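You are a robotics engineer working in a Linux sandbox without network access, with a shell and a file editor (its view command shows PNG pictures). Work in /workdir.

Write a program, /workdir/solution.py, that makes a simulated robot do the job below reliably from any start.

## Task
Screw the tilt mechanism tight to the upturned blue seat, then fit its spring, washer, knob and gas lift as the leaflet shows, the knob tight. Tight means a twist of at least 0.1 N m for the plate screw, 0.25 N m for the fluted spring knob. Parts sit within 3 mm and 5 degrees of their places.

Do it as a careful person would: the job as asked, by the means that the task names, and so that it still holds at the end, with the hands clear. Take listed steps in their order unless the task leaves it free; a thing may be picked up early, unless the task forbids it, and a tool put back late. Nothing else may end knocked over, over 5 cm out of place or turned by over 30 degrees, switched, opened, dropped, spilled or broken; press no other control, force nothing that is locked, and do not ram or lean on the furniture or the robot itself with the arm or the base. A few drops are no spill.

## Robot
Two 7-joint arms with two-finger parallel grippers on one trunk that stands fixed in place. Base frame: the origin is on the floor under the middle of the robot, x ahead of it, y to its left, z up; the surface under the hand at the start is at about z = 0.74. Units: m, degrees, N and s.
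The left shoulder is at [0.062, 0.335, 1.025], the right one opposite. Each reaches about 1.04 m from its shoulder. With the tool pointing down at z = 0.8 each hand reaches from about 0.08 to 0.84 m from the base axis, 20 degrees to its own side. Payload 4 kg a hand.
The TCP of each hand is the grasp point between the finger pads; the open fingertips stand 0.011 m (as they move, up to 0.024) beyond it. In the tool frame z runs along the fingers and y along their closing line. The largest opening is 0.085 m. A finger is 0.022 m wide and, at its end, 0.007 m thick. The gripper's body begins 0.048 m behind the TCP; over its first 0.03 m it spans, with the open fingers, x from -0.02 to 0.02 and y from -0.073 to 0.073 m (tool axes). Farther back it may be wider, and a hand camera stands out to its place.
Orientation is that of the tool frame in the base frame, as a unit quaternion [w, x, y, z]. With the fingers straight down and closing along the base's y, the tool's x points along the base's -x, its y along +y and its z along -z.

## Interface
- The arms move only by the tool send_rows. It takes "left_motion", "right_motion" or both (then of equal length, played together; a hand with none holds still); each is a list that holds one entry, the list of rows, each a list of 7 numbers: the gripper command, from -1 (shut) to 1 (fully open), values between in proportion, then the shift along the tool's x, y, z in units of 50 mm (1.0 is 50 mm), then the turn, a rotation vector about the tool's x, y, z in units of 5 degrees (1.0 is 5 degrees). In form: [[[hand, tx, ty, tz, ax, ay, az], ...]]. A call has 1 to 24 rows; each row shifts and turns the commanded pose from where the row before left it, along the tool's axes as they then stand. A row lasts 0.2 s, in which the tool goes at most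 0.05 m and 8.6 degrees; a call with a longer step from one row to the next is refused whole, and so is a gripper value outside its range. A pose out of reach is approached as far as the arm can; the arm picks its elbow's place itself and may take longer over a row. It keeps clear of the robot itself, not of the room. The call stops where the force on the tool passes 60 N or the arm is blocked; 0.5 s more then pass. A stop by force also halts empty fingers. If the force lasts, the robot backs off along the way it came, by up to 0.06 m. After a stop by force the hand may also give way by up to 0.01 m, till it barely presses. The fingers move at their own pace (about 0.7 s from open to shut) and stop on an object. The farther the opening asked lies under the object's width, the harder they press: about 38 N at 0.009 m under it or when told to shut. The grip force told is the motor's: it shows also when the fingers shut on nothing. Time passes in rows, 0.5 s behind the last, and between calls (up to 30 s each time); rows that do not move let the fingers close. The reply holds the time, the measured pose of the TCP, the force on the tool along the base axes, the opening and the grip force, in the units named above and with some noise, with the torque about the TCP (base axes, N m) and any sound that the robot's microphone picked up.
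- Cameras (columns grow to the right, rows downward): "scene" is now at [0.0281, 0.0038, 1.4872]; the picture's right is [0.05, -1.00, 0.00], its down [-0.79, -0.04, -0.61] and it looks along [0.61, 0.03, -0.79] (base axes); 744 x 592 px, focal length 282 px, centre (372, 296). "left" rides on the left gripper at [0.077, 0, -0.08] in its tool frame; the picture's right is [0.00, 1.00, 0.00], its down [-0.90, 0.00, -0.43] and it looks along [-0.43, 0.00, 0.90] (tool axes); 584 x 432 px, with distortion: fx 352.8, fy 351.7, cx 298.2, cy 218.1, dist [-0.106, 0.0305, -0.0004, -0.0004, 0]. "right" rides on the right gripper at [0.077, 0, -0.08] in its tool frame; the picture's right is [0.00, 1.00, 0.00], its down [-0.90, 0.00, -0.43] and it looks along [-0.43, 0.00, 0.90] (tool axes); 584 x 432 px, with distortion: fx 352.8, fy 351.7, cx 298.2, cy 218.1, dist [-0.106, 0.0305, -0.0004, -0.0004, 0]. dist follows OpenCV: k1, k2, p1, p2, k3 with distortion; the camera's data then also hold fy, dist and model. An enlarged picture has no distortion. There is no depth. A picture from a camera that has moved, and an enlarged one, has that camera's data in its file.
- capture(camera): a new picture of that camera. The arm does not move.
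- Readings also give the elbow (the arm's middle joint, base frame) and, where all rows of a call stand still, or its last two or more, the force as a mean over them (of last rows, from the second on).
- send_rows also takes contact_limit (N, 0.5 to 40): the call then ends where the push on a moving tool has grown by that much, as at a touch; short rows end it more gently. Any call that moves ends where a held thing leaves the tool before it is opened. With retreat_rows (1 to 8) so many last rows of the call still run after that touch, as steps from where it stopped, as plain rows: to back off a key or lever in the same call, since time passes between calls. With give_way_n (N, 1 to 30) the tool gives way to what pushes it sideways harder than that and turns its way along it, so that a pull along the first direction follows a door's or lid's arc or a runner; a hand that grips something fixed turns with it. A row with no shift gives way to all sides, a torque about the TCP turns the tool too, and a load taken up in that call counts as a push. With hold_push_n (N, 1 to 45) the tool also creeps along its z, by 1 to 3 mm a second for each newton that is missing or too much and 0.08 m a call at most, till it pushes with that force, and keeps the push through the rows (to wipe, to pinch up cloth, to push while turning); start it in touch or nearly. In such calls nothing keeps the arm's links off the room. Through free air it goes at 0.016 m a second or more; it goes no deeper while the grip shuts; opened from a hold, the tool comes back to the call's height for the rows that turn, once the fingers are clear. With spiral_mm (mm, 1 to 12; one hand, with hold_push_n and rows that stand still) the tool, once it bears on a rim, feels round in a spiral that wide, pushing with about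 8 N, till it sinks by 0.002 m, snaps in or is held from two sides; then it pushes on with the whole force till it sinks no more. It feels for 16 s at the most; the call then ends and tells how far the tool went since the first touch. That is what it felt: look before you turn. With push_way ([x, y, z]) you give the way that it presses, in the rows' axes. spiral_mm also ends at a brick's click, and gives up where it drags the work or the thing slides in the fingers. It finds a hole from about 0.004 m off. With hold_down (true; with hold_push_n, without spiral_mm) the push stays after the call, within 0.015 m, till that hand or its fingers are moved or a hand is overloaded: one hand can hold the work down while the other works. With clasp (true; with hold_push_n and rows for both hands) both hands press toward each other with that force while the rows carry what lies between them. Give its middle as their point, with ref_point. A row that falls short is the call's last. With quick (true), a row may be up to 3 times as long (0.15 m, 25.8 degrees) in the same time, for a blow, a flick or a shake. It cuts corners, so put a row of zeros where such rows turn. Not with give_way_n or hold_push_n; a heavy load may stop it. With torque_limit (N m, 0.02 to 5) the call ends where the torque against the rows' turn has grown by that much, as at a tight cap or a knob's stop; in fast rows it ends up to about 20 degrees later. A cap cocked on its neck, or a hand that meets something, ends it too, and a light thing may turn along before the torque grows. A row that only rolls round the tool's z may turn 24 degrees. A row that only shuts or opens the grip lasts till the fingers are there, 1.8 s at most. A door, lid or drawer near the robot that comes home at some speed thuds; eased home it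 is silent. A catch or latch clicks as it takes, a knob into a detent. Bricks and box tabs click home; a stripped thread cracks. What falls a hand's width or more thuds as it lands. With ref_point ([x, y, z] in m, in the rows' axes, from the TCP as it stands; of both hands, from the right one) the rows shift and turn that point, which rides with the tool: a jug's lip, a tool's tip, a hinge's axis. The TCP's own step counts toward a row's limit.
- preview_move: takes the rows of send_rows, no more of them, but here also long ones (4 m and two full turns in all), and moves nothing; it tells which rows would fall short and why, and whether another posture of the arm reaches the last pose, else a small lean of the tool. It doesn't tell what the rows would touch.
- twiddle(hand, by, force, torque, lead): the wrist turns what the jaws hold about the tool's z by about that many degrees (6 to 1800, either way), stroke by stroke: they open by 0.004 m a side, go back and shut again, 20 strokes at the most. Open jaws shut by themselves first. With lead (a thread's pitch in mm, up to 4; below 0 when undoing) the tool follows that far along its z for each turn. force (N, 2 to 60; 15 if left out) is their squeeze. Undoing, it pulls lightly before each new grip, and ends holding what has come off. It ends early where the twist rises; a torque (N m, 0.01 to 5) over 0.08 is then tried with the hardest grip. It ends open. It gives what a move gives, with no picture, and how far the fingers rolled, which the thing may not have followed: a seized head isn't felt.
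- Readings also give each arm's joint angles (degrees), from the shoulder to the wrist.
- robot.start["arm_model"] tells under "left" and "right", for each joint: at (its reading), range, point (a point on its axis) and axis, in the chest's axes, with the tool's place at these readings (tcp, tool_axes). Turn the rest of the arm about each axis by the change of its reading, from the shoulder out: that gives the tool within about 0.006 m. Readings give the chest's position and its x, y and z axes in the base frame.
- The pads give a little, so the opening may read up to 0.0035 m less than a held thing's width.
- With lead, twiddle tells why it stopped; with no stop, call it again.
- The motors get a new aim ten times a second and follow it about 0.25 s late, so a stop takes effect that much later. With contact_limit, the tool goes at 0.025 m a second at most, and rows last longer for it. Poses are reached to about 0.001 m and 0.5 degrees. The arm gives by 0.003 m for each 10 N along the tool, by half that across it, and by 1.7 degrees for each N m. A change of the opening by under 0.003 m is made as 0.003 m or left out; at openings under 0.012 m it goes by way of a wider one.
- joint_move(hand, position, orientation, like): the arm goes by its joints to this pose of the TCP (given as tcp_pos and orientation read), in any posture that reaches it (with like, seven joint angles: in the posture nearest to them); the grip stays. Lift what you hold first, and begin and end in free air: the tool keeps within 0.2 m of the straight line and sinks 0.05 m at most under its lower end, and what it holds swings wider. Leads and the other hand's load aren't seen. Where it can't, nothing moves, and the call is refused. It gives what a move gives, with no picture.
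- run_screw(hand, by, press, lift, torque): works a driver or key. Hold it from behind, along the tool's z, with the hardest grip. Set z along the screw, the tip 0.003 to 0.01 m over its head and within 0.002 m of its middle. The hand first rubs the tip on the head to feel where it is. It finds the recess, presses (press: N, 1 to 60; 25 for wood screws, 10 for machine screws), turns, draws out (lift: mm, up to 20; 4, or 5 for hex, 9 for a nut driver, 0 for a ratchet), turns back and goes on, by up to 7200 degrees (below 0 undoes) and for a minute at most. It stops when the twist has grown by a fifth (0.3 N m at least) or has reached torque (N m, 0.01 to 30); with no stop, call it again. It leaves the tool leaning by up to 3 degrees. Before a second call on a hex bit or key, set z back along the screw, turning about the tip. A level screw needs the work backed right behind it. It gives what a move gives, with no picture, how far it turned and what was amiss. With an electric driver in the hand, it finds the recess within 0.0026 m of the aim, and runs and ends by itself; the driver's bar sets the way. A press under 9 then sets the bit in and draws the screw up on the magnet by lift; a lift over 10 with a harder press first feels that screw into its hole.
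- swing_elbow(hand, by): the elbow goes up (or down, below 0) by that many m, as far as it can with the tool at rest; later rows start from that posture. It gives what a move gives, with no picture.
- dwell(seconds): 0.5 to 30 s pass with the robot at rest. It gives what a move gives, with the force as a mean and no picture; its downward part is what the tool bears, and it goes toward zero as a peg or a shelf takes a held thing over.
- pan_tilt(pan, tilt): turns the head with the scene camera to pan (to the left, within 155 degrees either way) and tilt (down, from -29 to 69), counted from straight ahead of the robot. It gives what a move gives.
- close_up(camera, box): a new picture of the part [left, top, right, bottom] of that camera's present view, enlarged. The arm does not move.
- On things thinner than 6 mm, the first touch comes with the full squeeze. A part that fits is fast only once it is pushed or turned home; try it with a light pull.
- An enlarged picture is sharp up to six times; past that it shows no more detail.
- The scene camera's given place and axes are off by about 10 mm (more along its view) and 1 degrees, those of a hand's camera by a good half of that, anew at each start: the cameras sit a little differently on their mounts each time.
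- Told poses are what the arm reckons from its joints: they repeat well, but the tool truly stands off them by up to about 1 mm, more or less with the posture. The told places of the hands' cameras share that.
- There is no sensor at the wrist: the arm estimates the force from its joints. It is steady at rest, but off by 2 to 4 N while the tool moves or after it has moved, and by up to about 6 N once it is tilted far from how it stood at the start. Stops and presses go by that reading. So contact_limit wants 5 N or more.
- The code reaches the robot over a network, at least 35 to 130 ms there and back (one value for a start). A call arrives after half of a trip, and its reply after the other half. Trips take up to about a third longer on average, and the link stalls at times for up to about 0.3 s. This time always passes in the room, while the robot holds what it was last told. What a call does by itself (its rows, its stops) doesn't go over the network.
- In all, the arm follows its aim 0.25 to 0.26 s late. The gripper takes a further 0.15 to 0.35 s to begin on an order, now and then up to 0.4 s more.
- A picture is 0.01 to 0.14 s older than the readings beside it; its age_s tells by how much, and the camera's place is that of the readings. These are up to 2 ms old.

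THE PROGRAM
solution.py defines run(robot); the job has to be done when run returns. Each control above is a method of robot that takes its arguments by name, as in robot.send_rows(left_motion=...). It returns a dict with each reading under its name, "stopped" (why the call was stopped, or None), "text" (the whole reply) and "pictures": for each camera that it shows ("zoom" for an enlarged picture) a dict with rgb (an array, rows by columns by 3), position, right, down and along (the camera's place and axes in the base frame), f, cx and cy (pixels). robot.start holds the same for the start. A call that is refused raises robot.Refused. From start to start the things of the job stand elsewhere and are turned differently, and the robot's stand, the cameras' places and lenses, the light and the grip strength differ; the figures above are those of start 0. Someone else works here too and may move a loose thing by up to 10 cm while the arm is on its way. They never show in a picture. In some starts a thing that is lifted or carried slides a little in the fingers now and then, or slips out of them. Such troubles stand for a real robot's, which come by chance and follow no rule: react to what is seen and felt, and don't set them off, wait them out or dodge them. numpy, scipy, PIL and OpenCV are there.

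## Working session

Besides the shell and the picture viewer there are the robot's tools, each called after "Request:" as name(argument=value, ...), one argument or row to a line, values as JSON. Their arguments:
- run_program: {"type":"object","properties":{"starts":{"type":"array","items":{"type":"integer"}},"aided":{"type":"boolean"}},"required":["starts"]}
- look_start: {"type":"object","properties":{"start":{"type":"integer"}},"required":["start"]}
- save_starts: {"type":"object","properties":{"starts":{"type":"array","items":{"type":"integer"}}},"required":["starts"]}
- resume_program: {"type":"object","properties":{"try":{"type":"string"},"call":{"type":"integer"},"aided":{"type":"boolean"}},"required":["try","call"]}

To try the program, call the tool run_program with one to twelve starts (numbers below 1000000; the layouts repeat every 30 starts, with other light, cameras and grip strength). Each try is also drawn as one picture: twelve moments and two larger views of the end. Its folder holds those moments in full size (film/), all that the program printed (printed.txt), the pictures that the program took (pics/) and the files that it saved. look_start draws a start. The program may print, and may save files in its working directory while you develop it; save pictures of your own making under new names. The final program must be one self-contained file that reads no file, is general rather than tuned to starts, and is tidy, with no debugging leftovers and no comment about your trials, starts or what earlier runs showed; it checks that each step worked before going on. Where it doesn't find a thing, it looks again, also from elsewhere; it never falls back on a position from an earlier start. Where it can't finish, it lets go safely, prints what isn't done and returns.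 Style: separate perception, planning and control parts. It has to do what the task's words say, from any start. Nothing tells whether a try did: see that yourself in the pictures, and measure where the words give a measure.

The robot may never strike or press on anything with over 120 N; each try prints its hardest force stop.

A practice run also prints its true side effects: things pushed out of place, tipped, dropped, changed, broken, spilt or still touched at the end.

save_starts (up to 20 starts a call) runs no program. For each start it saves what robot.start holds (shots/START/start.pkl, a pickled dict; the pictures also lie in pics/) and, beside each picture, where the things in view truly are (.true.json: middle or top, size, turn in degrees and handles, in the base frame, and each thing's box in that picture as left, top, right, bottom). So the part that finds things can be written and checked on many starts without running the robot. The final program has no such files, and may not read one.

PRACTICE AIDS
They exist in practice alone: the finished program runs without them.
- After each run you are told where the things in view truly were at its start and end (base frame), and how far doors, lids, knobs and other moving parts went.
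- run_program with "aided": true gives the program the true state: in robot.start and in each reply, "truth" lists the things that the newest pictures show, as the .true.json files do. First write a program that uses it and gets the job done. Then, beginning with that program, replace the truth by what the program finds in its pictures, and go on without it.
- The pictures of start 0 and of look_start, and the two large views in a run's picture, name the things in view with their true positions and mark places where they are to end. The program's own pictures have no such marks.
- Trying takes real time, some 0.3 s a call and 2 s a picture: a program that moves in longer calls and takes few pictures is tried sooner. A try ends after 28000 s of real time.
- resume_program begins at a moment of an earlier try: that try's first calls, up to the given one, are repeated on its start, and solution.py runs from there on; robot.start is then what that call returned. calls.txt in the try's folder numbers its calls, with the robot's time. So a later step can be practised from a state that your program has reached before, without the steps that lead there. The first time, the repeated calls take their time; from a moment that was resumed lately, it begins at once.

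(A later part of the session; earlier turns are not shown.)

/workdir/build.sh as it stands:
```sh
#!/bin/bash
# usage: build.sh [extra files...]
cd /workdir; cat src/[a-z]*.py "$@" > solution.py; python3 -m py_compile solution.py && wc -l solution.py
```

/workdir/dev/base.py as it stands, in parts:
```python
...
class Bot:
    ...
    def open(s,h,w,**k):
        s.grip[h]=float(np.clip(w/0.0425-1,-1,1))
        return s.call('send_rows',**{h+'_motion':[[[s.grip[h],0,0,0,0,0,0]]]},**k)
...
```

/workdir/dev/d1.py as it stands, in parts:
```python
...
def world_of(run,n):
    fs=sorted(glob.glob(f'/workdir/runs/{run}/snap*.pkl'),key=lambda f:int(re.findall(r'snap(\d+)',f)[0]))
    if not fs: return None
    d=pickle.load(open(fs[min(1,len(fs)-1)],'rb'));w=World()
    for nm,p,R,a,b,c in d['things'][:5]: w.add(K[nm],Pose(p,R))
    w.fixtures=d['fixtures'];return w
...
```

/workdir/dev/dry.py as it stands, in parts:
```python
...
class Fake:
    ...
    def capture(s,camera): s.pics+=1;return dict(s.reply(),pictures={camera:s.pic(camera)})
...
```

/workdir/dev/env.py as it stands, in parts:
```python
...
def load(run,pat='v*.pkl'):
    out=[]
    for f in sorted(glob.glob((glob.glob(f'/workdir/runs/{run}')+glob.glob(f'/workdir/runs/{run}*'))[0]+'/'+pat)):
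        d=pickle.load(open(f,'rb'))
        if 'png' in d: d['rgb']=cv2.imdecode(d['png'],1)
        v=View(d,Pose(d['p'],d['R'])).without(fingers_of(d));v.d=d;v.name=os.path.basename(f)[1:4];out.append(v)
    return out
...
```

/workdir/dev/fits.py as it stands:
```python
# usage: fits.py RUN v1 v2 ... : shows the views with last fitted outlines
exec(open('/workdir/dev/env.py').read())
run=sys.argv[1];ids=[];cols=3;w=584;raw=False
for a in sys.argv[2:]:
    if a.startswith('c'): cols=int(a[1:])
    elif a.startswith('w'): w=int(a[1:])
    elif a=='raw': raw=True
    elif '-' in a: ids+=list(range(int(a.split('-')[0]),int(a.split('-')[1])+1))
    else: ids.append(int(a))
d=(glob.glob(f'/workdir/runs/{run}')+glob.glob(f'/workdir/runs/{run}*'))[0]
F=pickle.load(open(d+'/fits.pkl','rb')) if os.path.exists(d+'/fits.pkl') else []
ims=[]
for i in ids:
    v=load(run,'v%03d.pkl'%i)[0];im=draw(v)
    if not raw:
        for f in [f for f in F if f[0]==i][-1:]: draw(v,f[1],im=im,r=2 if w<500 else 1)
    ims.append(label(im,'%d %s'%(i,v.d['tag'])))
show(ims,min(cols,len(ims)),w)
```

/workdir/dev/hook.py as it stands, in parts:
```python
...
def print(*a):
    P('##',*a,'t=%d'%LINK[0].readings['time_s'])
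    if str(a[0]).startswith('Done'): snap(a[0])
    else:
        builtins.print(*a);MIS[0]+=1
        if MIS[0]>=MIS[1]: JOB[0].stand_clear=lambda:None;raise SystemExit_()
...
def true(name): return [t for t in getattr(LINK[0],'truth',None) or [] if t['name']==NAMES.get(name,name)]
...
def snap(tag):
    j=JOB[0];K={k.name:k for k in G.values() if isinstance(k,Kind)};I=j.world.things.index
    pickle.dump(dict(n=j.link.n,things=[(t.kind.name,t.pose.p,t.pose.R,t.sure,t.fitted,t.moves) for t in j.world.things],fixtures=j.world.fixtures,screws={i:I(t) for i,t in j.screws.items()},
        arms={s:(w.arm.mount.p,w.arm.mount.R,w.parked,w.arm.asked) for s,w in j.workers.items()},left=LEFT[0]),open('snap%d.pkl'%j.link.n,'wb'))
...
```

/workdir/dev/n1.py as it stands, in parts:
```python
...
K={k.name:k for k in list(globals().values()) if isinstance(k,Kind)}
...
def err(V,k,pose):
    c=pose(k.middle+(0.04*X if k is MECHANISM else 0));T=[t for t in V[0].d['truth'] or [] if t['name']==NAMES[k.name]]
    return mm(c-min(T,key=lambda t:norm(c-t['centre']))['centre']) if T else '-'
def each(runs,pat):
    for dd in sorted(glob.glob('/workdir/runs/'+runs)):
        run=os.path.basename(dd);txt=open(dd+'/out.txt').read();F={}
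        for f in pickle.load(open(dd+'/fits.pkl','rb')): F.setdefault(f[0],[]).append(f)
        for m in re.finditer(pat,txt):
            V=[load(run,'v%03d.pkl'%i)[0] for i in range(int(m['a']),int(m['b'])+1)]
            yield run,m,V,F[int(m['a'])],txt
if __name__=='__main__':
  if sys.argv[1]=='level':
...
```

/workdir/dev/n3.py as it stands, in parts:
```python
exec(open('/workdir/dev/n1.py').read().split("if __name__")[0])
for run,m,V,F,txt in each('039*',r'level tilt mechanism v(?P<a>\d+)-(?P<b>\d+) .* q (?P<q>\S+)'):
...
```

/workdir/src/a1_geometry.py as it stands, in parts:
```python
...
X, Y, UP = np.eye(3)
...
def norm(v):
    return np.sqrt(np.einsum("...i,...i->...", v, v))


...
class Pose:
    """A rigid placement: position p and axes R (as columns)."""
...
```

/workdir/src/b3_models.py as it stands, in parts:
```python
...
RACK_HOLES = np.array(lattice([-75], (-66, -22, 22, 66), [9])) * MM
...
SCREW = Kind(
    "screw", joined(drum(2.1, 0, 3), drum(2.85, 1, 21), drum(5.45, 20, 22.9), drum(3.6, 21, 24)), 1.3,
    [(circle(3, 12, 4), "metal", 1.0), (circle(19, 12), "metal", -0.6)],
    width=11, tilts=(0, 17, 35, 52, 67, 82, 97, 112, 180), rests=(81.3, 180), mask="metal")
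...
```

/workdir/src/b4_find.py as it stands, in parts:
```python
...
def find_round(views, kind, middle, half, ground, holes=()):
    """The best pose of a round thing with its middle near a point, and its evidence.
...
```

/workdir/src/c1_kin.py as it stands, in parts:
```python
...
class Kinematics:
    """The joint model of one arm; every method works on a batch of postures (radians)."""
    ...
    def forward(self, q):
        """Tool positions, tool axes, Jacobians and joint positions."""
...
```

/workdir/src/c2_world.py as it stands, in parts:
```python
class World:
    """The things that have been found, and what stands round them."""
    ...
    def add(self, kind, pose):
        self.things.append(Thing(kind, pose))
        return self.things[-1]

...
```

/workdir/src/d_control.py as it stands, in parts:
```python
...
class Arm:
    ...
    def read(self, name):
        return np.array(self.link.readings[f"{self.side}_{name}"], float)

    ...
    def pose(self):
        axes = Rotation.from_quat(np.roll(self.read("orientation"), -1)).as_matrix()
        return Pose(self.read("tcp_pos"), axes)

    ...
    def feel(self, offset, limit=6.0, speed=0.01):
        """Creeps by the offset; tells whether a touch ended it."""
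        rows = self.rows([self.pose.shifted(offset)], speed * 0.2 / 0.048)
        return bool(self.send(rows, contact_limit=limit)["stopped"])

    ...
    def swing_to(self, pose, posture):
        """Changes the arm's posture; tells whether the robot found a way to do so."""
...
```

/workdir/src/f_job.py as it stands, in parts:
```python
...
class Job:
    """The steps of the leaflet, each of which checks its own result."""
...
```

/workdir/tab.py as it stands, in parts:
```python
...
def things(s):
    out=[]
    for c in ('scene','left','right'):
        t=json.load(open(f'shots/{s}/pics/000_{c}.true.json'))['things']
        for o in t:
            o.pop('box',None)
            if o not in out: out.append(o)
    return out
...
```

Request:
resume_program(
  try="039_start28",
  call=389,
  aided=true,
)

```text
start 28: the program ran to its end; ended at 444 s after 23 calls; force stops 0; side effects: none; picture: runs/040_start28/film.png
truly, at the start (base frame, m): blue task seat middle [0.648, 0.105, 0.767], turned -90.0 degrees; small tilt mechanism middle [0.608, 0.438, 0.798], turned -90.0 degrees; tilt spring middle [0.596, -0.367, 0.757], turned -175.0 degrees; spring washer middle [0.568, -0.28, 0.762], turned -90.0 degrees; short gas lift middle [0.753, 0.385, 0.871], turned -90.0 degrees; plate screw middle [0.481, -0.125, 0.752], turned -179.0 degrees; plate screw middle [0.521, -0.332, 0.752], turned -117.0 degrees; plate screw middle [0.529, -0.172, 0.753], turned -95.0 degrees; plate screw middle [0.55, -0.192, 0.753], turned -175.0 degrees; fluted spring knob middle [0.633, -0.22, 0.771], turned -90.0 degrees; knob board middle [0.578, -0.22, 0.753], turned -90.0 degrees; electric cross screwdriver middle [0.767, -0.164, 0.899],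 turned -98.0 degrees; cross screwdriver middle [0.756, -0.249, 0.841], turned -98.0 degrees; way bar (green end pushed in: it drives in; red: o middle [0.763, -0.163, 0.848], slid to 0.005 (shut -0.005, open 0.005)
truly, at the end (base frame, m): blue task seat middle [0.648, 0.105, 0.767], turned -90.0 degrees; small tilt mechanism middle [0.718, 0.042, 0.844], turned -118.0 degrees; tilt spring middle [0.596, -0.367, 0.757], turned -175.0 degrees; spring washer middle [0.568, -0.28, 0.762], turned -90.0 degrees; short gas lift middle [0.753, 0.385, 0.871], turned -90.0 degrees; plate screw middle [0.481, -0.125, 0.752], turned -179.0 degrees; plate screw middle [0.529, -0.172, 0.753], turned -95.0 degrees; plate screw middle [0.576, 0.016, 0.795], turned -114.0 degrees; fluted spring knob middle [0.633, -0.22, 0.771], turned -90.0 degrees; knob board middle [0.578, -0.22, 0.753], turned -90.0 degrees; tool block middle [0.762, -0.206, 0.775], turned -98.0 degrees; cross screwdriver middle [0.756, -0.249, 0.841], turned -98.0 degrees; seat leaflet middle [0.953, 0.105, 0.873], turned -90.0 degrees
truly, parts that move: way bar (green end pushed in: it drives in; red: o slides from -5 (shut) to 5 (open) mm: 5 at the start, 5 to 5 on the way, 5 at the end; electric cross screwdriver shaft turns from 0 (shut) to 360 (open) degrees: -0.1 at the start, -0.1 to -0.1 on the way, -0.1 at the end
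start [560.   0. 822.] [  -4.   55.  -47.  119.  -27.  -33. -118.] 45 47 room -0.000 [([0.719, 0.042, 0.844], -118.0)]
open [560.   0. 822.] [  -4.   55.  -47.  119.  -27.  -33. -118.] 45 47 room 0.002 [([0.718, 0.042, 0.844], -118.0)]
up [560.  -0. 855.] [  -4.   49.  -47.  119.  -31.  -28. -117.] 45 47 room 0.030 [([0.718, 0.042, 0.844], -118.0)]
wide [560.  -0. 855.] [  -4.   49.  -47.  119.  -31.  -28. -117.] 45 47 room 0.030 [([0.718, 0.042, 0.844], -118.0)]
[array([560.,  -0., 855.]), array([561.,  -6., 853.]), array([563., -11., 851.]), array([565., -17., 849.]), array([566., -22., 847.]), array([568., -28., 845.]), array([568., -28., 845.])] True
0 [560.  -4. 853.] [  -0.   43.  -31.  104.  -28.   11. -104.] 68 37 room 0.030 [([0.718, 0.042, 0.844], -118.0)]
4 [562.  -8. 852.] [   7.   45.  -22.   88.  -15.   38. -100.] 90 28 room 0.030 [([0.718, 0.042, 0.844], -118.0)]
8 [563. -11. 850.] [ 12.  50. -21.  72.  -2.  58. -92.] 113 18 room 0.030 [([0.718, 0.042, 0.844], -118.0)]
12 [564. -15. 850.] [ 18.  51. -20.  67.   8.  64. -79.] 136 9 room 0.028 [([0.718, 0.042, 0.844], -118.0)]
16 [565. -18. 849.] [ 21.  50. -21.  70.  18.  62. -65.] 158 1 room 0.030 [([0.718, 0.042, 0.844], -118.0)]
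20 [566. -22. 847.] [ 21.  45. -23.  82.  29.  50. -54.] -179 11 room 0.030 [([0.718, 0.042, 0.844], -118.0)]
24 [567. -26. 845.] [ 15.  42. -26.  95.  38.  32. -40.] -157 20 room 0.030 [([0.718, 0.042, 0.844], -118.0)]
28 [568. -28. 845.] [ 12.  40. -27. 100.  43.  22. -33.] -146 25 room 0.030 [([0.718, 0.042, 0.844], -118.0)]
```

```bash
cd /workdir; cat > dev/x1.py <<'E'
import pickle
def run(robot):
    job=Job(robot);w=job.workers['right'];a=w.arm;a.asked=0
    def st(tag):
        o=robot.capture(camera='scene');print(tag,(a.pose.p*1e3).round(1),a.force,a.read('joint angles').round(0),[(t['centre'],t['yaw']) for t in o['truth'] if t['name']=='small tilt mechanism'])
    st('start')
    for k in range(5): a.feel(-0.002*UP,5,0.004);st(k)
    robot.capture(camera='right')
E
./build.sh dev/x1.py
```

```text
2578 solution.py
```

Request:
resume_program(
  try="039_start28",
  call=386,
  aided=true,
)

```text
start 28: the program ran to its end; ended at 428 s after 12 calls; force stops 0; side effects: none; picture: runs/041_start28/film.png
truly, at the start (base frame, m): blue task seat middle [0.648, 0.105, 0.767], turned -90.0 degrees; small tilt mechanism middle [0.608, 0.438, 0.798], turned -90.0 degrees; tilt spring middle [0.596, -0.367, 0.757], turned -175.0 degrees; spring washer middle [0.568, -0.28, 0.762], turned -90.0 degrees; short gas lift middle [0.753, 0.385, 0.871], turned -90.0 degrees; plate screw middle [0.481, -0.125, 0.752], turned -179.0 degrees; plate screw middle [0.521, -0.332, 0.752], turned -117.0 degrees; plate screw middle [0.529, -0.172, 0.753], turned -95.0 degrees; plate screw middle [0.55, -0.192, 0.753], turned -175.0 degrees; fluted spring knob middle [0.633, -0.22, 0.771], turned -90.0 degrees; knob board middle [0.578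, -0.22, 0.753], turned -90.0 degrees; electric cross screwdriver middle [0.767, -0.164, 0.899], turned -98.0 degrees; cross screwdriver middle [0.756, -0.249, 0.841], turned -98.0 degrees; way bar (green end pushed in: it drives in; red: o middle [0.763, -0.163, 0.848], slid to 0.005 (shut -0.005, open 0.005)
truly, at the end (base frame, m): blue task seat middle [0.648, 0.105, 0.767], turned -90.0 degrees; small tilt mechanism middle [0.671, 0.189, 0.844], turned -53.0 degrees; tilt spring middle [0.596, -0.367, 0.757], turned -175.0 degrees; spring washer middle [0.568, -0.28, 0.762], turned -90.0 degrees; short gas lift middle [0.753, 0.385, 0.871], turned -90.0 degrees; plate screw middle [0.481, -0.125, 0.752], turned -179.0 degrees; plate screw middle [0.529, -0.172, 0.753], turned -95.0 degrees; plate screw middle [0.863, 0.159, 0.785], turned -157.0 degrees; fluted spring knob middle [0.633, -0.22, 0.771], turned -90.0 degrees; knob board middle [0.578, -0.22, 0.753], turned -90.0 degrees; electric cross screwdriver middle [0.767, -0.164, 0.899], turned -98.0 degrees; tool block middle [0.762, -0.206, 0.775], turned -98.0 degrees; cross screwdriver middle [0.756, -0.249, 0.841], turned -98.0 degrees; seat leaflet middle [0.953, 0.105, 0.873], turned -90.0 degrees; mechanism board middle [0.638, 0.44, 0.764], turned -90.0 degrees
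truly, parts that move: way bar (green end pushed in: it drives in; red: o slides from -5 (shut) to 5 (open) mm: 5 at the start, 5 to 5 on the way, 5 at the end; electric cross screwdriver shaft turns from 0 (shut) to 360 (open) degrees: -0.1 at the start, -0.1 to -0.1 on the way, -0.1 at the end
start [5.591e+02 4.000e-01 8.303e+02] [ 0.2  0.6 -2.4] [  -4.   53.  -47.  119.  -28.  -31. -118.] [([0.688, 0.103, 0.844], -90.0)]
0 [5.592e+02 5.000e-01 8.281e+02] [-1.   0.6 -1.6] [  -4.   54.  -47.  119.  -28.  -32. -118.] [([0.688, 0.103, 0.844], -90.0)]
1 [5.593e+02 4.000e-01 8.261e+02] [-1.1  0.3 -3.5] [  -4.   54.  -47.  119.  -28.  -32. -118.] [([0.688, 0.103, 0.844], -90.0)]
2 [5.596e+02 6.000e-01 8.245e+02] [-0.3 -0.3 -2.5] [  -4.   54.  -47.  119.  -28.  -32. -118.] [([0.688, 0.103, 0.844], -90.0)]
3 [5.598e+02 4.000e-01 8.224e+02] [ 1.1  0.4 -3. ] [  -4.   55.  -47.  119.  -28.  -32. -118.] [([0.688, 0.103, 0.844], -90.0)]
4 [562.1   6.8 831.3] [ 3.4 12.6 12.9] [  -4.   54.  -47.  118.  -28.  -32. -118.] [([0.671, 0.189, 0.844], -53.0)]
```

```bash
cd /workdir; grep -v "refused\|q 0.[01]" runs/039_start11/out.txt | grep "round screw\|plan\|level parts" | cut -c1-150; grep -h "round screw" runs/039_start11/out.txt | grep "\[51[0-9]\.[0-9] -23"
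```

```text
63 level parts board v9-10 [613.5 -184.2 749.0] 4.0 q 0.81 err [0.5 -0.2 0.5] tilt 0/0
373 round screw v47-49 [534.0 -123.3 760.8] from [-1.5 2.1 1.9] q 0.50 err [0.0 -0.3 -0.2] tilt 1/0
382 round screw v50-52 [554.7 -304.1 744.3] from [-4.2 6.0 0.7] q 0.43 err [-0.3 -0.1 0.3] tilt 81/82
407 round screw v59-61 [514.8 -237.0 745.3] from [8.7 4.8 8.2] q 0.31 err [2.8 -0.0 -3.7] tilt 52/54
570 round screw v118-120 [506.8 -285.4 743.6] from [2.7 -3.8 1.4] q 0.46 err [0.8 -0.4 -0.4] tilt 81/81
570 plan left screw [534.0 -123.3 760.8] final cost 0.4 1 0 w [11.0]
612 plan right screw [554.7 -304.1 744.3] rest cost 1.0 9 9 w [11.0]
649 round screw v128-130 [638.1 -327.8 743.8] from [-0.1 0.1 1.7] q 0.46 err [0.1 0.2 -0.2] tilt 81/82
649 plan right screw [638.1 -327.8 743.8] rest cost 0.6 -6 -6 w [11.0]
678 round screw v132-134 [578.1 -331.9 744.2] from [0.4 -0.5 1.3] q 0.45 err [0.1 0.1 0.2] tilt 81/82
678 plan right screw [506.8 -285.4 743.6] rest cost 1.7 -6 -6 w [6.0]
712 round screw v136-138 [611.8 -374.9 744.2] from [0.7 -0.0 1.3] q 0.44 err [-0.2 0.1 0.2] tilt 81/81
712 plan left screw [611.8 -374.9 744.2] final cost 3.0 -54 27 w [11.0]
757 plan right screw [578.1 -331.9 744.2] final cost 3.1 -46 35 w [11.0]
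407 round screw v59-61 [514.8 -237.0 745.3] from [8.7 4.8 8.2] q 0.31 err [2.8 -0.0 -3.7] tilt 52/54
```

```bash
cd /workdir; python3 dev/fits.py 039_start11 59-61 c3 w520; python3 - <<'E'
import pickle
d=pickle.load(open('/workdir/runs/039_start11/v059.pkl','rb'))
print([t for t in d['truth'] if 'screw' in t['name']])
E
ls runs/039_start11/snap*; python3 - <<'E'
import json,glob
# screws near rack in all saved starts
import numpy as np
for d in sorted(glob.glob('/workdir/shots/*'),key=lambda s:int(s.split('/')[-1])):
    T={}
    for f in glob.glob(d+'/**/*.true.json',recursive=True):
        j=json.load(open(f)); j=j if isinstance(j,list) else j.get('things',j)
        for t in j: T[(t['name'],tuple(t['centre']))]=t
    b=[t for t in T.values() if t['name']=='knob board']
    if not b: continue
    b=b[0];a=np.radians(b['yaw']+90);R=np.array([[np.cos(a),-np.sin(a)],[np.sin(a),np.cos(a)]])
    print(d.split('/')[-1],[ (tuple((R.T@(np.array(t['centre'][:2])-b['centre'][:2])*1000).round().astype(int).tolist()),int(t['centre'][2]*1000),t.get('tilt')) for t in T.values() if t['name']=='plate screw' and t.get('tilt') and not 79<t['tilt']<84 and t['tilt']>5])
E
```

```text
[{'name': 'plate screw', 'centre': [0.534, -0.123, 0.761], 'size': [0.011, 0.011, 0.024], 'yaw': -86.0, 'tilt': 0, 'foot_top_z': [0.749, 0.773]}, {'name': 'plate screw', 'centre': [0.555, -0.304, 0.744], 'size': [0.011, 0.011, 0.024], 'yaw': 43.0, 'tilt': 82, 'foot_top_z': [0.735, 0.753]}, {'name': 'plate screw', 'centre': [0.506, -0.285, 0.744], 'size': [0.011, 0.011, 0.024], 'yaw': -141.0, 'tilt': 81, 'foot_top_z': [0.736, 0.752]}, {'name': 'plate screw', 'centre': [0.512, -0.237, 0.749], 'size': [0.011, 0.011, 0.024], 'yaw': -131.0, 'tilt': 54, 'foot_top_z': [0.737, 0.76]}, {'name': 'cross screwdriver',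 'centre': [0.79, -0.24, 0.841], 'size': [0.032, 0.028, 0.19], 'yaw': -91.0, 'tilt': 1, 'foot_top_z': [0.746, 0.936]}, {'name': 'electric cross screwdriver shaft', 'centre': [0.791, -0.154, 0.795], 'moves': 'turns', 'axis': [-0.01, 0.0, 1.0], 'pivot': [0.791, -0.153, 0.746], 'now': -0.1, 'shut_open': [0.0, 360.0]}, {'name': 'electric cross screwdriver', 'centre': [0.79, -0.154, 0.899], 'size': [0.042, 0.042, 0.134], 'yaw': -91.0, 'tilt': 0, 'foot_top_z': [0.832, 0.966]}]
runs/039_start11/snap321.pkl
runs/039_start11/snap570.pkl
runs/039_start11/snap63.pkl
0 [((-105, -2), 750, 114)]
1 [((19, -106), 749, 110)]
2 []
3 [((-105, -76), 749, 54)]
4 [((-107, -7), 748, 106)]
5 [((-72, -108), 749, 108)]
6 [((-111, 4), 748, 58)]
8 [((-107, -100), 749, 54)]
9 [((15, -111), 748, 59), ((-95, -96), 752, 76)]
10 [((-105, 63), 749, 54), ((93, -88), 753, 79), ((39, -105), 749, 54)]
11 [((-104, -46), 749, 54)]
12 [((-106, -41), 749, 108), ((-106, 86), 749, 54)]
13 [((-104, 46), 749, 108)]
15 [((-104, -42), 749, 54)]
16 []
17 [((28, -108), 749, 54)]
18 []
21 []
22 []
23 [((10, -108), 749, 108)]
24 []
26 []
27 [((-41, -106), 749, 108), ((-99, 104), 749, 54)]
28 [((-97, 95), 752, 76), ((-57, -112), 752, 180)]
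29 [((-107, -65), 749, 111), ((-104, 44), 750, 114)]
```

View /workdir/pics/s.png

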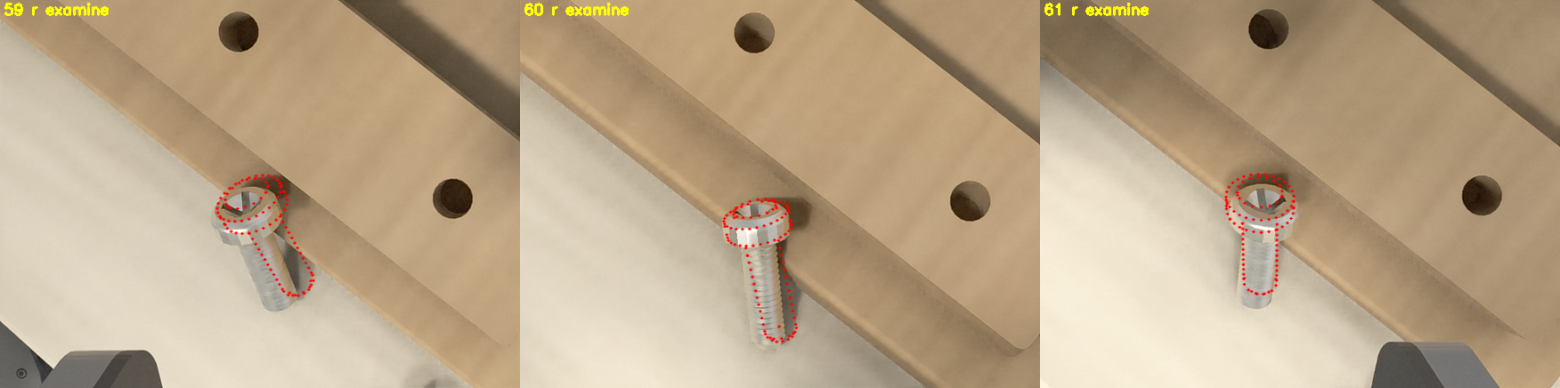

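```bash
cd /workdir; cat > dev/n4.py <<'E'
exec(open('/workdir/dev/n1.py').read().split("if __name__")[0])
def world_of(run):
    d=pickle.load(open(sorted(glob.glob(f'/workdir/runs/{run}/snap*.pkl'),key=lambda s:int(re.findall(r'snap(\d+)',s)[0]))[1],'rb'));w=World()
    for n,p,R,a,b,c in d['things']: w.add(K[n],Pose(p,R))
    w.fixtures=d['fixtures'];return w
if __name__=='__main__':
  for run,m,V,F,txt in each(sys.argv[1],r'round screw v(?P<a>\d+)-(?P<b>\d+) .* from \[(?P<f>.*?)\] q (?P<q>\S+) err \[(?P<e>.*)\] tilt (?P<t>\S+)'):
    e=norm(np.array(m['e'].split(),float));f=np.abs(np.array(m['f'].split(),float)[:2]).max();t=[float(x) for x in m['t'].replace('None','0').split('/')]
    if e>15 or (e<2 and abs(t[0]-t[1])<10 and f<6) or (run=='039_start16' and int(m['a'])>150): continue
    w=world_of(run);c=Pose(*F[0][3])(SCREW.middle);t0=time.time()
    p,q=find_round(V,SCREW,c,[0.008,0.008,0.012],w.ground,w.things[3].pose(RACK_HOLES))
    print(run,m['a'],'from',m['f'],'q',m['q'],m['e'],m['t'],'-> %.2f'%q,err(V,SCREW,p),'%.0f'%p.tilt,'%.1fs'%(time.time()-t0),flush=True)
E
python3 dev/n4.py '039*'; cat runs/039*/sight.txt | awk '$1=="screw"{b=int($3*10)/10; n[b]++; if($4<10)t[b]++} END{for(b in n) print b,n[b],t[b]}' | sort -n
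```

```text
039_start10 34 from -7.8 5.6 5.3 q 0.48 -0.4 -0.0 -0.8 54/54 -> 0.48 [-0.4 -0.0 -0.8] 54 2.6s
039_start10 68 from 7.0 0.5 3.7 q 0.40 0.7 -0.9 0.8 52/54 -> 0.45 [0.6 -0.7 0.1] 53 2.4s
039_start11 50 from -4.2 6.0 0.7 q 0.43 -0.3 -0.1 0.3 81/82 -> 0.43 [-0.2 0.0 0.3] 81 2.5s
039_start11 59 from 8.7 4.8 8.2 q 0.31 2.8 -0.0 -3.7 52/54 -> 0.45 [0.8 -0.3 -0.1] 53 2.7s
039_start11 87 from -8.2 7.3 4.4 q 0.00 -8.3 5.5 -3.4 78/82 -> 0.47 [-0.3 -0.4 -0.0] 81 2.5s
039_start11 111 from 6.5 7.8 1.1 q 0.00 -1.9 8.0 8.4 35/82 -> 0.45 [-0.3 -0.4 -0.2] 81 2.6s
039_start12 65 from 7.8 -4.4 4.5 q 0.49 -0.4 -0.6 -0.0 54/54 -> 0.50 [-0.4 -0.6 -0.0] 54 2.4s
039_start12 68 from -8.7 0.3 0.6 q 0.43 0.1 0.7 0.4 81/82 -> 0.43 [0.1 0.7 0.4] 81 2.4s
039_start14 59 from 3.9 8.2 1.3 q 0.28 0.1 -0.3 -0.3 88/82 -> 0.27 [0.1 -0.2 -0.0] 89 2.3s
039_start15 74 from 7.8 -0.3 -6.1 q 0.00 5.0 -1.9 -1.4 106/0 -> 0.50 [-0.5 -0.7 -0.4] 1 2.5s
039_start15 99 from 6.7 -3.2 1.2 q 0.43 -0.8 0.0 -0.2 81/82 -> 0.43 [-0.8 0.0 -0.2] 81 2.5s
039_start16 34 from -1.8 -8.4 1.2 q 0.49 -1.0 -0.3 -0.7 81/81 -> 0.49 [-1.0 -0.3 -0.7] 81 2.9s
039_start16 71 from 0.1 -8.9 1.6 q 0.45 -0.9 0.2 -0.6 81/82 -> 0.44 [-0.9 0.2 -0.6] 81 2.6s
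039_start18 37 from 6.8 1.7 1.7 q 0.46 -0.9 -0.4 -1.2 81/81 -> 0.46 [-0.9 -0.4 -1.2] 81 2.4s
039_start2 34 from -7.5 5.3 0.9 q 0.38 -0.0 -0.1 0.1 81/82 -> 0.38 [-0.0 -0.1 0.1] 81 2.5s
039_start2 55 from 9.7 4.2 -10.0 q 0.00 4.8 -2.1 2.5 85/0 -> 0.49 [-0.3 0.3 0.4] 3 2.6s
039_start21 34 from 5.0 -0.3 1.8 q 0.41 0.5 -3.1 -0.8 81/81 -> 0.41 [0.4 -3.1 -0.8] 81 3.1s
039_start21 37 from -1.8 1.2 1.6 q 0.45 1.4 -2.5 0.1 3/0 -> 0.45 [1.4 -2.5 0.1] 3 2.3s
039_start21 40 from 2.6 -2.3 2.2 q 0.47 0.9 -3.1 -1.7 81/81 -> 0.47 [0.9 -3.1 -1.6] 81 2.5s
039_start21 43 from -0.7 6.1 1.5 q 0.46 0.3 -3.5 -0.5 81/82 -> 0.46 [0.3 -3.5 -0.5] 81 2.8s
039_start21 53 from 0.5 -0.7 2.0 q 0.45 0.7 -2.8 -0.5 81/82 -> 0.45 [0.7 -2.8 -0.4] 81 2.4s
039_start21 57 from -1.1 1.0 2.5 q 0.44 0.2 -2.9 -1.0 81/81 -> 0.44 [0.3 -2.9 -1.0] 81 2.4s
039_start21 61 from -0.2 -0.5 2.2 q 0.41 0.3 -2.6 -0.7 81/81 -> 0.41 [0.3 -2.6 -0.3] 81 2.3s
039_start21 65 from -0.0 -0.1 2.9 q 0.42 -0.2 -2.2 -1.4 81/82 -> 0.42 [-0.2 -2.2 -1.4] 81 2.3s
039_start21 85 from -0.0 1.9 1.9 q 0.37 -0.1 -3.3 -0.4 81/81 -> 0.37 [-0.2 -3.3 -0.6] 81 2.4s
039_start28 122 from 6.4 -9.3 10.6 q 0.30 -1.3 -0.9 -1.1 54/82 -> 0.42 [-1.6 0.2 -0.9] 81 2.5s
039_start28 138 from -7.2 -1.7 2.2 q 0.36 -0.4 0.4 -0.7 81/81 -> 0.31 [-1.2 0.1 -0.3] 81 2.3s
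039_start3 43 from 1.6 7.5 1.7 q 0.50 -0.5 -0.1 -1.2 81/81 -> 0.50 [-0.5 -0.1 -1.3] 81 2.3s
039_start3 71 from 6.2 4.9 5.1 q 0.52 -0.1 -0.5 -0.6 54/54 -> 0.52 [-0.1 -0.5 -0.6] 54 2.0s
039_start6 68 from 9.0 1.8 -2.8 q 0.53 -0.0 0.1 -0.2 55/58 -> 0.54 [-0.1 0.1 -0.2] 56 2.6s
039_start6 71 from -2.4 6.6 1.0 q 0.49 -0.6 -0.6 -0.0 81/81 -> 0.48 [-0.6 -0.7 0.0] 81 3.4s
0 9 
0.1 15 
0.2 34 
0.3 60 
0.4 130 1
0.5 82 3
0.6 49 3
0.7 46 2
0.8 39 7
0.9 26 9
1 50 40
```

```bash
cd /workdir; grep -h refused runs/039*/out.txt | cut -d' ' -f2- | cut -c1-130 | awk '!s[substr($0,1,115)]++' | head -20; grep -B8 -m1 "refused" runs/039_start21/out.txt | cut -c1-140; cat runs/039*/sight.txt | awk '$1!="screw"{b=$1" "int($3*10)/10; n[b]++; if($4<15)t[b]++} END{for(b in n) print b,n[b],t[b]}' | sort | tr '\n' ';'
```

```text
  refused joint_move was refused: it found no way there; nothing moved (array([  -9,   17,   -5,   92,  139,  -40, -118]), array([
  refused joint_move was refused: it found no way there; nothing moved (array([ -7,  19,  -2,  96, 118, -32, -99]), array([  42,  
  refused joint_move was refused: it found no way there; nothing moved (array([ -47,   51, -106,   78, -129,  -65,    2]), array([
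  refused joint_move was refused: it found no way there; nothing moved (array([ -47,   50, -105,   78, -130,  -65,    2]), array([
  refused joint_move was refused: it found no way there; nothing moved (array([   7,   17,   -4,   93, -136,  -38,  118]), array([
  refused joint_move was refused: it found no way there; nothing moved (array([  6,  19,  -4,  96, 119, -51, -85]), array([ 19,  1
  refused joint_move was refused: it found no way there; nothing moved (array([ -53,   52, -108,   78, -132,  -67,    7]), array([
  refused joint_move was refused: it found no way there; nothing moved (array([ -16,   20,  -14,   96,  124,  -29, -102]), array([
  refused joint_move was refused: it found no way there; nothing moved (array([ -16,   20,  -14,   96,  124,  -30, -102]), array([
  refused joint_move was refused: it found no way there; nothing moved (array([  0,  18,   5,  96, 116, -55, -83]), array([ 25,  1
  refused joint_move was refused: it found no way there; nothing moved (array([ 32,  24,  53,  98, 100, -51, -91]), array([  12,  
  refused joint_move was refused: it found no way there; nothing moved (array([ -48,   50, -106,   78, -130,  -64,    1]), array([
  refused joint_move was refused: it found no way there; nothing moved (array([  55,   16,    5,   90,  139,  -55, -109]), array([
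  refused joint_move was refused: it found no way there; nothing moved (array([ 42,  17,  32,  91, 148, -38,  34]), array([-27,  3
275   insert True taps 1  -9.0 foot-mouth [-0.0 0.1 -13.2]
285   joint_move right [  1  19 -41  82  16  59  -8]
290  near find_hole v50-51 [1.5 -2.7 -0.0] q 0.87
290  near screw_height v50-51 [-0.4 0.6 0.0] q 0.76
290 screw 3 [-12.0] askew [0.7]
290 plan right screw [641.3 -344.5 743.5] final cost 3.7 -54 27 w [11.0]
296  near pick v52-52 [1.3 -0.0 -0.3] q 0.56
301  took screw op [10.3] off [0.8 -0.7 -0.0] F [-1.2 -2.6  0.4]
307   refused joint_move was refused: it found no way there; nothing moved (array([  0,  18,   5,  96, 116, -55, -83]), array([ 25,  16, -23
knob 0 1 ;knob 0.1 6 ;knob 0.2 7 ;knob 0.3 24 ;knob 0.4 12 ;knob 0.5 5 ;knob 0.6 4 ;knob 0.7 9 1;knob 0.8 12 6;knob 0.9 10 4;spring 0.1 1 ;spring 0.2 15 ;spring 0.3 35 ;spring 0.4 20 ;spring 0.5 5 ;spring 0.7 1 1;spring 0.8 12 10;spring 0.9 1 1;washer 0.1 12 ;washer 0.2 9 ;washer 0.3 37 ;washer 0.4 16 ;washer 0.5 3 ;washer 0.7 4 4;washer 0.8 9 9;
```

```bash
cd /workdir; cat > dev/j3.py <<'E'
exec(open('/workdir/dev/env.py').read())
import re
st=pickle.load(open('/workdir/shots/0/start.pkl','rb'))
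k=Kinematics(st['arm_model']['right'],Pose(st['chest position'],np.array(st['chest axes']).T))
def path(a,b,n=21):
    q=np.radians(np.linspace(a,b,n));p=k.forward(q)[0];u=p[-1]-p[0];t=np.clip((p-p[0])@u/max(u@u,1e-9),0,1)
    return norm(p-p[0]-t[:,None]*u).max(),min(p[0,2],p[-1,2])-p[:,2].min(),p[:,2].min(),p[:,2].max(),p[:,0].min()
seen=set()
for f in glob.glob('/workdir/runs/039*/out.txt'):
    for m in re.finditer(r'refused.*array\(\[(.*?)\]\), array\(\[(.*?)\]',open(f).read()):
        a,b=[np.array(x.split(','),float) for x in m.groups()]
        key=tuple((a/15).round())
        if sum(1 for s in seen if s[0]==key)>=2: continue
        seen.add((key,tuple(b)));print(f[14:25],a,b,'dev %.2f sink %.2f z %.2f-%.2f x %.2f'%path(a,b),'| halves %.2f %.2f'%(path(a,(a+b)/2)[0],path((a+b)/2,b)[0]))
E
python3 dev/j3.py; cat dev/dry.py | head -70 | cut -c1-200
```

```text
039_start12 [ -47.   50. -105.   78. -130.  -65.    2.] [ -1.  16. -23.  79.  27.  45. 150.] dev 0.23 sink 0.00 z 1.19-1.35 x 0.63 | halves 0.10 0.11
039_start16 [ -16.   20.  -14.   96.  124.  -29. -102.] [  12.   19.  -41.   83. -164.  -56.   -9.] dev 0.35 sink 0.00 z 1.11-1.45 x 0.47 | halves 0.10 0.12
039_start16 [ -16.   20.  -14.   96.  124.  -29. -102.] [-16.  17. -33.  77.   9.  88.  15.] dev 0.21 sink 0.00 z 1.11-1.23 x 0.48 | halves 0.07 0.05
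039_start3/ [  55.   16.    5.   90.  139.  -55. -109.] [  29.   16.   16.   90.  -25.   37. -150.] dev 0.25 sink 0.00 z 1.11-1.29 x 0.27 | halves 0.10 0.08
039_start3/ [  55.   16.    5.   90.  139.  -55. -109.] [-28.  33. -73.  88.  47.  44. 156.] dev 0.21 sink 0.00 z 1.11-1.21 x 0.27 | halves 0.07 0.07
039_start3/ [ 42.  17.  32.  91. 148. -38.  34.] [-27.  32. -73.  86.  43.  50. 158.] dev 0.14 sink 0.00 z 1.11-1.18 x 0.62 | halves 0.04 0.05
039_start3/ [ 42.  17.  32.  91. 148. -38.  34.] [  31.   16.   18.   88.  -20.   43. -155.] dev 0.21 sink 0.00 z 1.11-1.27 x 0.62 | halves 0.07 0.07
039_start15 [ -53.   52. -108.   78. -132.  -67.    7.] [-29.  23. -57.  78.  43.  49. 145.] dev 0.26 sink 0.00 z 1.19-1.43 x 0.62 | halves 0.12 0.13
039_start10 [  -9.   17.   -5.   92.  139.  -40. -118.] [ 19.  19. -37.  87.  44.  62. 112.] dev 0.20 sink 0.00 z 1.10-1.25 x 0.52 | halves 0.02 0.02
039_start10 [  -9.   17.   -5.   92.  139.  -40. -118.] [  25.   17.  -29.   87. -139.  -60.  -66.] dev 0.42 sink 0.00 z 1.11-1.52 x 0.52 | halves 0.12 0.12
039_start10 [ -7.  19.  -2.  96. 118. -32. -99.] [  42.   14.   -3.   84.   -7.   56. -162.] dev 0.15 sink 0.00 z 1.11-1.23 x 0.43 | halves 0.04 0.03
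039_start10 [ -7.  19.  -2.  96. 118. -32. -99.] [  0.  31. -76.  83.  37.  63. 165.] dev 0.16 sink 0.00 z 1.11-1.18 x 0.42 | halves 0.04 0.04
039_start10 [ -47.   51. -106.   78. -129.  -65.    2.] [  0.  16. -21.  79.  27.  45. 150.] dev 0.24 sink 0.00 z 1.19-1.34 x 0.63 | halves 0.10 0.11
039_start14 [   7.   17.   -4.   93. -136.  -38.  118.] [  22.   15.   -9.   87.  -27.   54. -124.] dev 0.22 sink 0.00 z 1.11-1.26 x 0.47 | halves 0.07 0.07
039_start14 [   7.   17.   -4.   93. -136.  -38.  118.] [ 31.  15.   3.  87. 149. -56.  59.] dev 0.42 sink 0.00 z 1.11-1.50 x 0.47 | halves 0.15 0.17
039_start14 [  6.  19.  -4.  96. 119. -51. -85.] [ 19.  16. -26.  83.  16.  56. 162.] dev 0.20 sink 0.00 z 1.11-1.25 x 0.51 | halves 0.03 0.03
039_start14 [  6.  19.  -4.  96. 119. -51. -85.] [  13.   18.  -35.   83. -160.  -57.  -22.] dev 0.43 sink 0.00 z 1.11-1.51 x 0.51 | halves 0.15 0.15
039_start21 [  0.  18.   5.  96. 116. -55. -83.] [ 25.  16. -23.  84.  16.  56. 159.] dev 0.19 sink 0.00 z 1.11-1.25 x 0.49 | halves 0.01 0.02
039_start21 [  0.  18.   5.  96. 116. -55. -83.] [  19.   17.  -31.   83. -160.  -57.  -24.] dev 0.42 sink 0.00 z 1.11-1.52 x 0.50 | halves 0.13 0.14
039_start21 [ 32.  24.  53.  98. 100. -51. -91.] [  12.   19.  -41.   83. -164.  -56.   -9.] dev 0.35 sink 0.00 z 1.10-1.44 x 0.47 | halves 0.12 0.14
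039_start21 [ 32.  24.  53.  98. 100. -51. -91.] [ 7. 14.  0. 78.  0. 88. 22.] dev 0.24 sink 0.00 z 1.10-1.23 x 0.47 | halves 0.07 0.06
# kinematic dry run: usage dry.py start [-v]
import os;os.environ['OMP_NUM_THREADS']=os.environ['OPENBLAS_NUM_THREADS']='1'
import pickle,sys,glob,json,time,traceback,builtins
for _f in sorted(glob.glob('/workdir/src/[a-z]*.py')): exec(compile(open(_f).read(),_f,'exec'))
cv2.setNumThreads(1);np.set_printoptions(precision=3,suppress=True,linewidth=170)
S=int(sys.argv[1]);VERB='-v' in sys.argv;REAL='-r' in sys.argv
ST=pickle.load(open(f'/workdir/shots/{S}/start.pkl','rb'))
def layout(s):
    f=f'/workdir/dev/lay_{s}.pkl'
    if os.path.exists(f): return pickle.load(open(f,'rb'))
    T={}
    if os.path.exists(f'/workdir/runs/022_start{s}'): T=pickle.load(open(f'/workdir/runs/022_start{s}/truth.pkl','rb'))
    else:
        J=json.load(open(f'/workdir/shots/{s}/pics/000_scene.true.json'));J=J if isinstance(J,list) else J['things']
        for t in J: T.setdefault(t['name'],[]).append(t)
    seat=np.array(T['blue task seat'][0]['centre'])
    def g(n,off,z,d):
        if n not in T: return Pose(level(seat+[*d,0],z))
        t=T[n][0];R=turn(UP,wrap(t['yaw']+90));return Pose(level(np.array(t['centre'])+R@np.array(off),z),R)
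    L=[(SEAT,g('blue task seat',[0,0,0],.795,0)),(MECHANISM,g('small tilt mechanism',[-.04,0,0],.749,(-.08,.333))),(GAS_LIFT,g('short gas lift',[0,0,0],.749,(.105,.28))),(PARTS_BOARD,g('knob board',[0
    w=World()
    for k,p in L: w.add(k,p)
    K={k.name:k for k in(SCREW,SPRING,WASHER,KNOB)}
    if os.path.exists(f'/workdir/dev/cache_{s}.pkl'): L+=[(K[n],Pose(p,R)) for n,p,R in pickle.load(open(f'/workdir/dev/cache_{s}.pkl','rb'))]
    else:
        rng=np.random.default_rng(s)
        for kind,name in((KNOB,'fluted spring knob'),(SPRING,'tilt spring'),(WASHER,'spring washer'),(SCREW,'plate screw')):
            for t in T.get(name,[]):
                P=[leaning(kind,np.array(t['centre']),turn(UP,a)@turn(Y,t['tilt'])@UP) for a in rng.uniform(0,360,60)]
                d=np.array([distance(w.obstacles(),p(kind.skin)).min() for p in P])
                p=P[int(np.argmax(np.minimum(d,-0.0005)))];L.append((kind,p));w.add(kind,p)
    L=[(k.name,p.p,p.R) for k,p in L];pickle.dump(L,open(f,'wb'));return L
KINDS={k.name:k for k in list(globals().values()) if isinstance(k,Kind)}
TRUE=[Thing(KINDS[n],Pose(p,R)) for n,p,R in layout(S)]
def nearest_true(kind,p): return min([t for t in TRUE if t.kind is kind],key=lambda t:norm(t.middle-p))
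class Fake:
    class Refused(Exception): pass
    def __init__(s):
        s.start={k:v for k,v in ST.items()};s.t=0;s.n=0;s.pics=0;s.jm=0
        ch=Pose(ST['chest position'],np.array(ST['chest axes']).T)
        s.K={h:Kinematics(ST['arm_model'][h],ch) for h in('left','right')};s.q={h:np.radians(ST[h+'_joint angles'])[None] for h in s.K}
        s.op={h:0.085 for h in s.K};s.hold={h:None for h in s.K};s.torque=0;s.strokes=0
        s.pose={h:Pose(*[x[0] for x in s.K[h].forward(s.q[h])[:2]]) for h in s.K}
    def reply(s,stopped=None,text=''):
        s.n+=1;o=dict(ST,stopped=stopped,text=text,time_s=s.t)
        for h,p in s.pose.items():
            o.update({h+'_tcp_pos':p.p.tolist(),h+'_orientation':np.roll(Rotation.from_matrix(p.R).as_quat(),1).tolist(),h+'_opening':s.op[h],h+'_joint angles':np.degrees(s.q[h][0]).tolist(),h+'_wrist
        return o
    def steps(s,k):
        h='left' if 'left_motion' in k else 'right';rows=k[h+'_motion'][0];assert 0<len(rows)<=24
        return h,rows,[Pose(np.array(r[1:4])*.05,spin(np.radians(np.array(r[4:])*5))) for r in rows]
    def follow(s,h,q,P):
        K=s.K[h]
        for pose in list(between(P,.03,6))[1:]:
            for it in range(25):
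                near=np.minimum(q-K.low,K.high-q)[0];q,e=K.step(q,pose.p,pose.R[None],freedom=np.where(near<.05,.02,1)*(JOINT_FREEDOM if it<3 else 1));q=np.clip(q,K.low,K.high)
                if e[0]<3e-4: break
            if e[0]>3e-3: return q,False
        return q,True
    def preview_move(s,**k):
        h,rows,st=s.steps(k);P=[s.pose[h]];s.n+=1
        for x in st: P.append(P[-1]@x)
        return dict(text='ok' if s.follow(h,s.q[h],P)[1] else 'would fall short')
    def send_rows(s,**k):
        h,rows,st=s.steps(k);s.t+=0.5;stopped=None
        for r,x in zip(rows,st):
            assert norm(x.p)<=0.0501 and np.degrees(norm(rotvec(x.R)))<=8.6 or norm(x.p)<1e-4,('row too long',r)
            if 'torque_limit' in k and s.torque: break
            s.t+=0.2;want=(r[0]+1)/2*.085;H=s.hold[h]
            if H and want>H[2]+.001:
```

```bash
cd /workdir; awk '($1>=301 && $1<=308)' runs/039_start21/trace.txt | cut -c1-120; sed -n '303,309p' runs/039_start21/calls.txt; cat > dev/x1.py <<'E'
def run(robot):
    job=Job(robot);w=job.workers['right'];a=w.arm;a.asked=0;K=a.kinematics
    def fk(q): r=K.forward(np.radians(q)[None]);return Pose(r[0][0],r[1][0])
    def go(q):
        q=np.array(q,float);ok=a.swing_to(fk(q),np.radians(q));print(q.round(),fk(q).p.round(2),ok,a.read('joint angles').round());return ok
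    q0=a.read('joint angles');print(q0);q1=np.array([25,16,-23,84,16,56,159.])
    go(q1) or go((q0+q1)/2) or go(q0*.75+q1*.25) or go(q0*.9+q1*.1) or go(q0+[0,0,0,0,0,10,0]) or go(q0+[0,0,0,0,0,0,20]) or go(q0+[10,0,0,0,0,0,0])
    q0=a.read('joint angles');go(q1) or go((q0+q1)/2) and go(q1)
E
./build.sh dev/x1.py
```

```text
301 329.2 send_rows r 1  [630.1 -364.2 763.5] F [-1.2, -2.6, 0.4] T [0.08, -0.33, 0.38] op [10.3] 
302 330.4 send_rows r 3  [629.5 -363.6 783.6] F [-0.7, -1.7, 1.5] T [-0.24, -0.21, 0.33] op [10.3] 
304 331.9 send_rows r 2  [629.4 -363.5 804.1] F [-2.2, -1.9, 0.9] T [-0.21, -0.34, 0.17] op [10.3] 
305 335.5 send_rows r 15  [610.2 -144.6 1110.7] F [-0.6, -2.2, 0.5] T [-0.11, -0.21, 0.43] op [10.3] 
306 336.5 send_rows r 2  [610.8 -143.3 1109.5] F [-1.1, -1.9, 1.8] T [-0.43, -0.29, 0.45] op [10.3] 
303 331.0 s preview_move
304 331.9 s send_rows
305 335.5 s send_rows
306 336.5 s send_rows
307 341.1 s send_rows
308 341.1 s preview_move
309 341.2 s preview_move
2578 solution.py
```

Request:
resume_program(
  try="039_start21",
  call=306,
  aided=true,
)

```text
start 21: the program ran to its end; ended at 340 s after 5 calls; force stops 0; side effects: seat screw1 is still touched; picture: runs/042_start21/film.png
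truly, at the start (base frame, m): blue task seat middle [0.648, 0.105, 0.767], turned -90.0 degrees; small tilt mechanism middle [0.608, 0.438, 0.798], turned -90.0 degrees; tilt spring middle [0.568, -0.16, 0.77], turned -90.0 degrees; spring washer middle [0.568, -0.28, 0.762], turned -90.0 degrees; short gas lift middle [0.753, 0.385, 0.871], turned -90.0 degrees; plate screw middle [0.503, -0.154, 0.761], turned -90.0 degrees; plate screw middle [0.641, -0.341, 0.744], turned -29.0 degrees; plate screw middle [0.535, -0.21, 0.753], turned -177.0 degrees; plate screw middle [0.497, -0.329, 0.744], turned -130.0 degrees; fluted spring knob middle [0.633, -0.22, 0.771], turned -90.0 degrees; knob board middle [0.578, -0.22, 0.753], turned -90.0 degrees; electric cross screwdriver middle [0.756, -0.178, 0.899], turned -90.0 degrees; cross screwdriver middle [0.757, -0.264, 0.841], turned -90.0 degrees; way bar (green end pushed in: it drives in; red: o middle [0.752, -0.178, 0.848], slid to 0.005 (shut -0.005, open 0.005)
truly, at the end (base frame, m): blue task seat middle [0.648, 0.105, 0.767], turned -90.0 degrees; small tilt mechanism middle [0.688, 0.104, 0.844], turned -90.0 degrees; tilt spring middle [0.568, -0.16, 0.77], turned -90.0 degrees; spring washer middle [0.568, -0.28, 0.762], turned -90.0 degrees; short gas lift middle [0.753, 0.385, 0.871], turned -90.0 degrees; plate screw middle [0.575, 0.017, 0.795], turned -79.0 degrees; plate screw middle [0.733, -0.077, 1.199], turned -19.0 degrees; plate screw middle [0.535, -0.21, 0.753], turned -177.0 degrees; plate screw middle [0.497, -0.329, 0.744], turned -130.0 degrees; fluted spring knob middle [0.633, -0.22, 0.771], turned -90.0 degrees; electric cross screwdriver middle [0.756, -0.178, 0.899],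 turned -90.0 degrees; way bar (green end pushed in: it drives in; red: o middle [0.752, -0.178, 0.848], slid to 0.005 (shut -0.005, open 0.005); cross screwdriver middle [0.757, -0.264, 0.841], turned -90.0 degrees; electric cross screwdriver shaft middle [0.757, -0.178, 0.795], turned to -0.1 degrees (shut 0.0, open 360.0)
truly, parts that move: way bar (green end pushed in: it drives in; red: o slides from -5 (shut) to 5 (open) mm: 5 at the start, 5 to 5 on the way, 5 at the end; electric cross screwdriver shaft turns from 0 (shut) to 360 (open) degrees: -0.1 at the start, -0.1 to -0.1 on the way, -0.1 at the end
[  0.3  18.5   5.4  96.5 115.8 -54.9 -82.8]
[ 25.  16. -23.  84.  16.  56. 159.] [0.49 0.02 1.11] False [  0.  18.   5.  96. 116. -55. -83.]
[13. 17. -9. 90. 66.  1. 38.] [ 0.73 -0.08  1.24] False [  0.  18.   5.  96. 116. -55. -83.]
[  6.  18.  -2.  93.  91. -27. -22.] [ 0.71 -0.1   1.21] True [  6.  18.  -2.  93.  91. -27. -22.]
[ 25.  16. -23.  84.  16.  56. 159.] [0.49 0.02 1.11] False [  6.  18.  -2.  93.  91. -27. -22.]
[ 16.  17. -13.  89.  53.  14.  68.] [ 0.71 -0.07  1.22] False [  6.  18.  -2.  93.  91. -27. -22.]
```

```bash
cd /workdir; cat > dev/x1.py <<'E'
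def run(robot):
    job=Job(robot);w=job.workers['right'];a=w.arm;a.asked=0;K=a.kinematics
    def fk(q): r=K.forward(np.radians(q)[None]);return Pose(r[0][0],r[1][0])
    def go(q):
        q=np.array(q,float);ok=a.swing_to(fk(q),np.radians(q));print(q.round(),fk(q).p.round(2),ok,a.read('joint angles').round());return ok
    q0=a.read('joint angles');q1=np.array([25,16,-23,84,16,56,159.])
    for d in ([0,0,0,0,0,0,120],[0,0,0,0,0,0,235],[0,0,0,0,0,85,0],[0,0,0,0,-100,0,0],[0,0,0,0,-50,0,0],[0,0,0,0,-50,85,0],[0,0,0,0,-100,110,0]):
        if go(q0+d): go(q1) and go(q0) or go(q0)
    for s in np.arange(0.25,1.01,0.125): go(q0+(q1-q0)*s)
E
./build.sh dev/x1.py
```

```text
2579 solution.py
```

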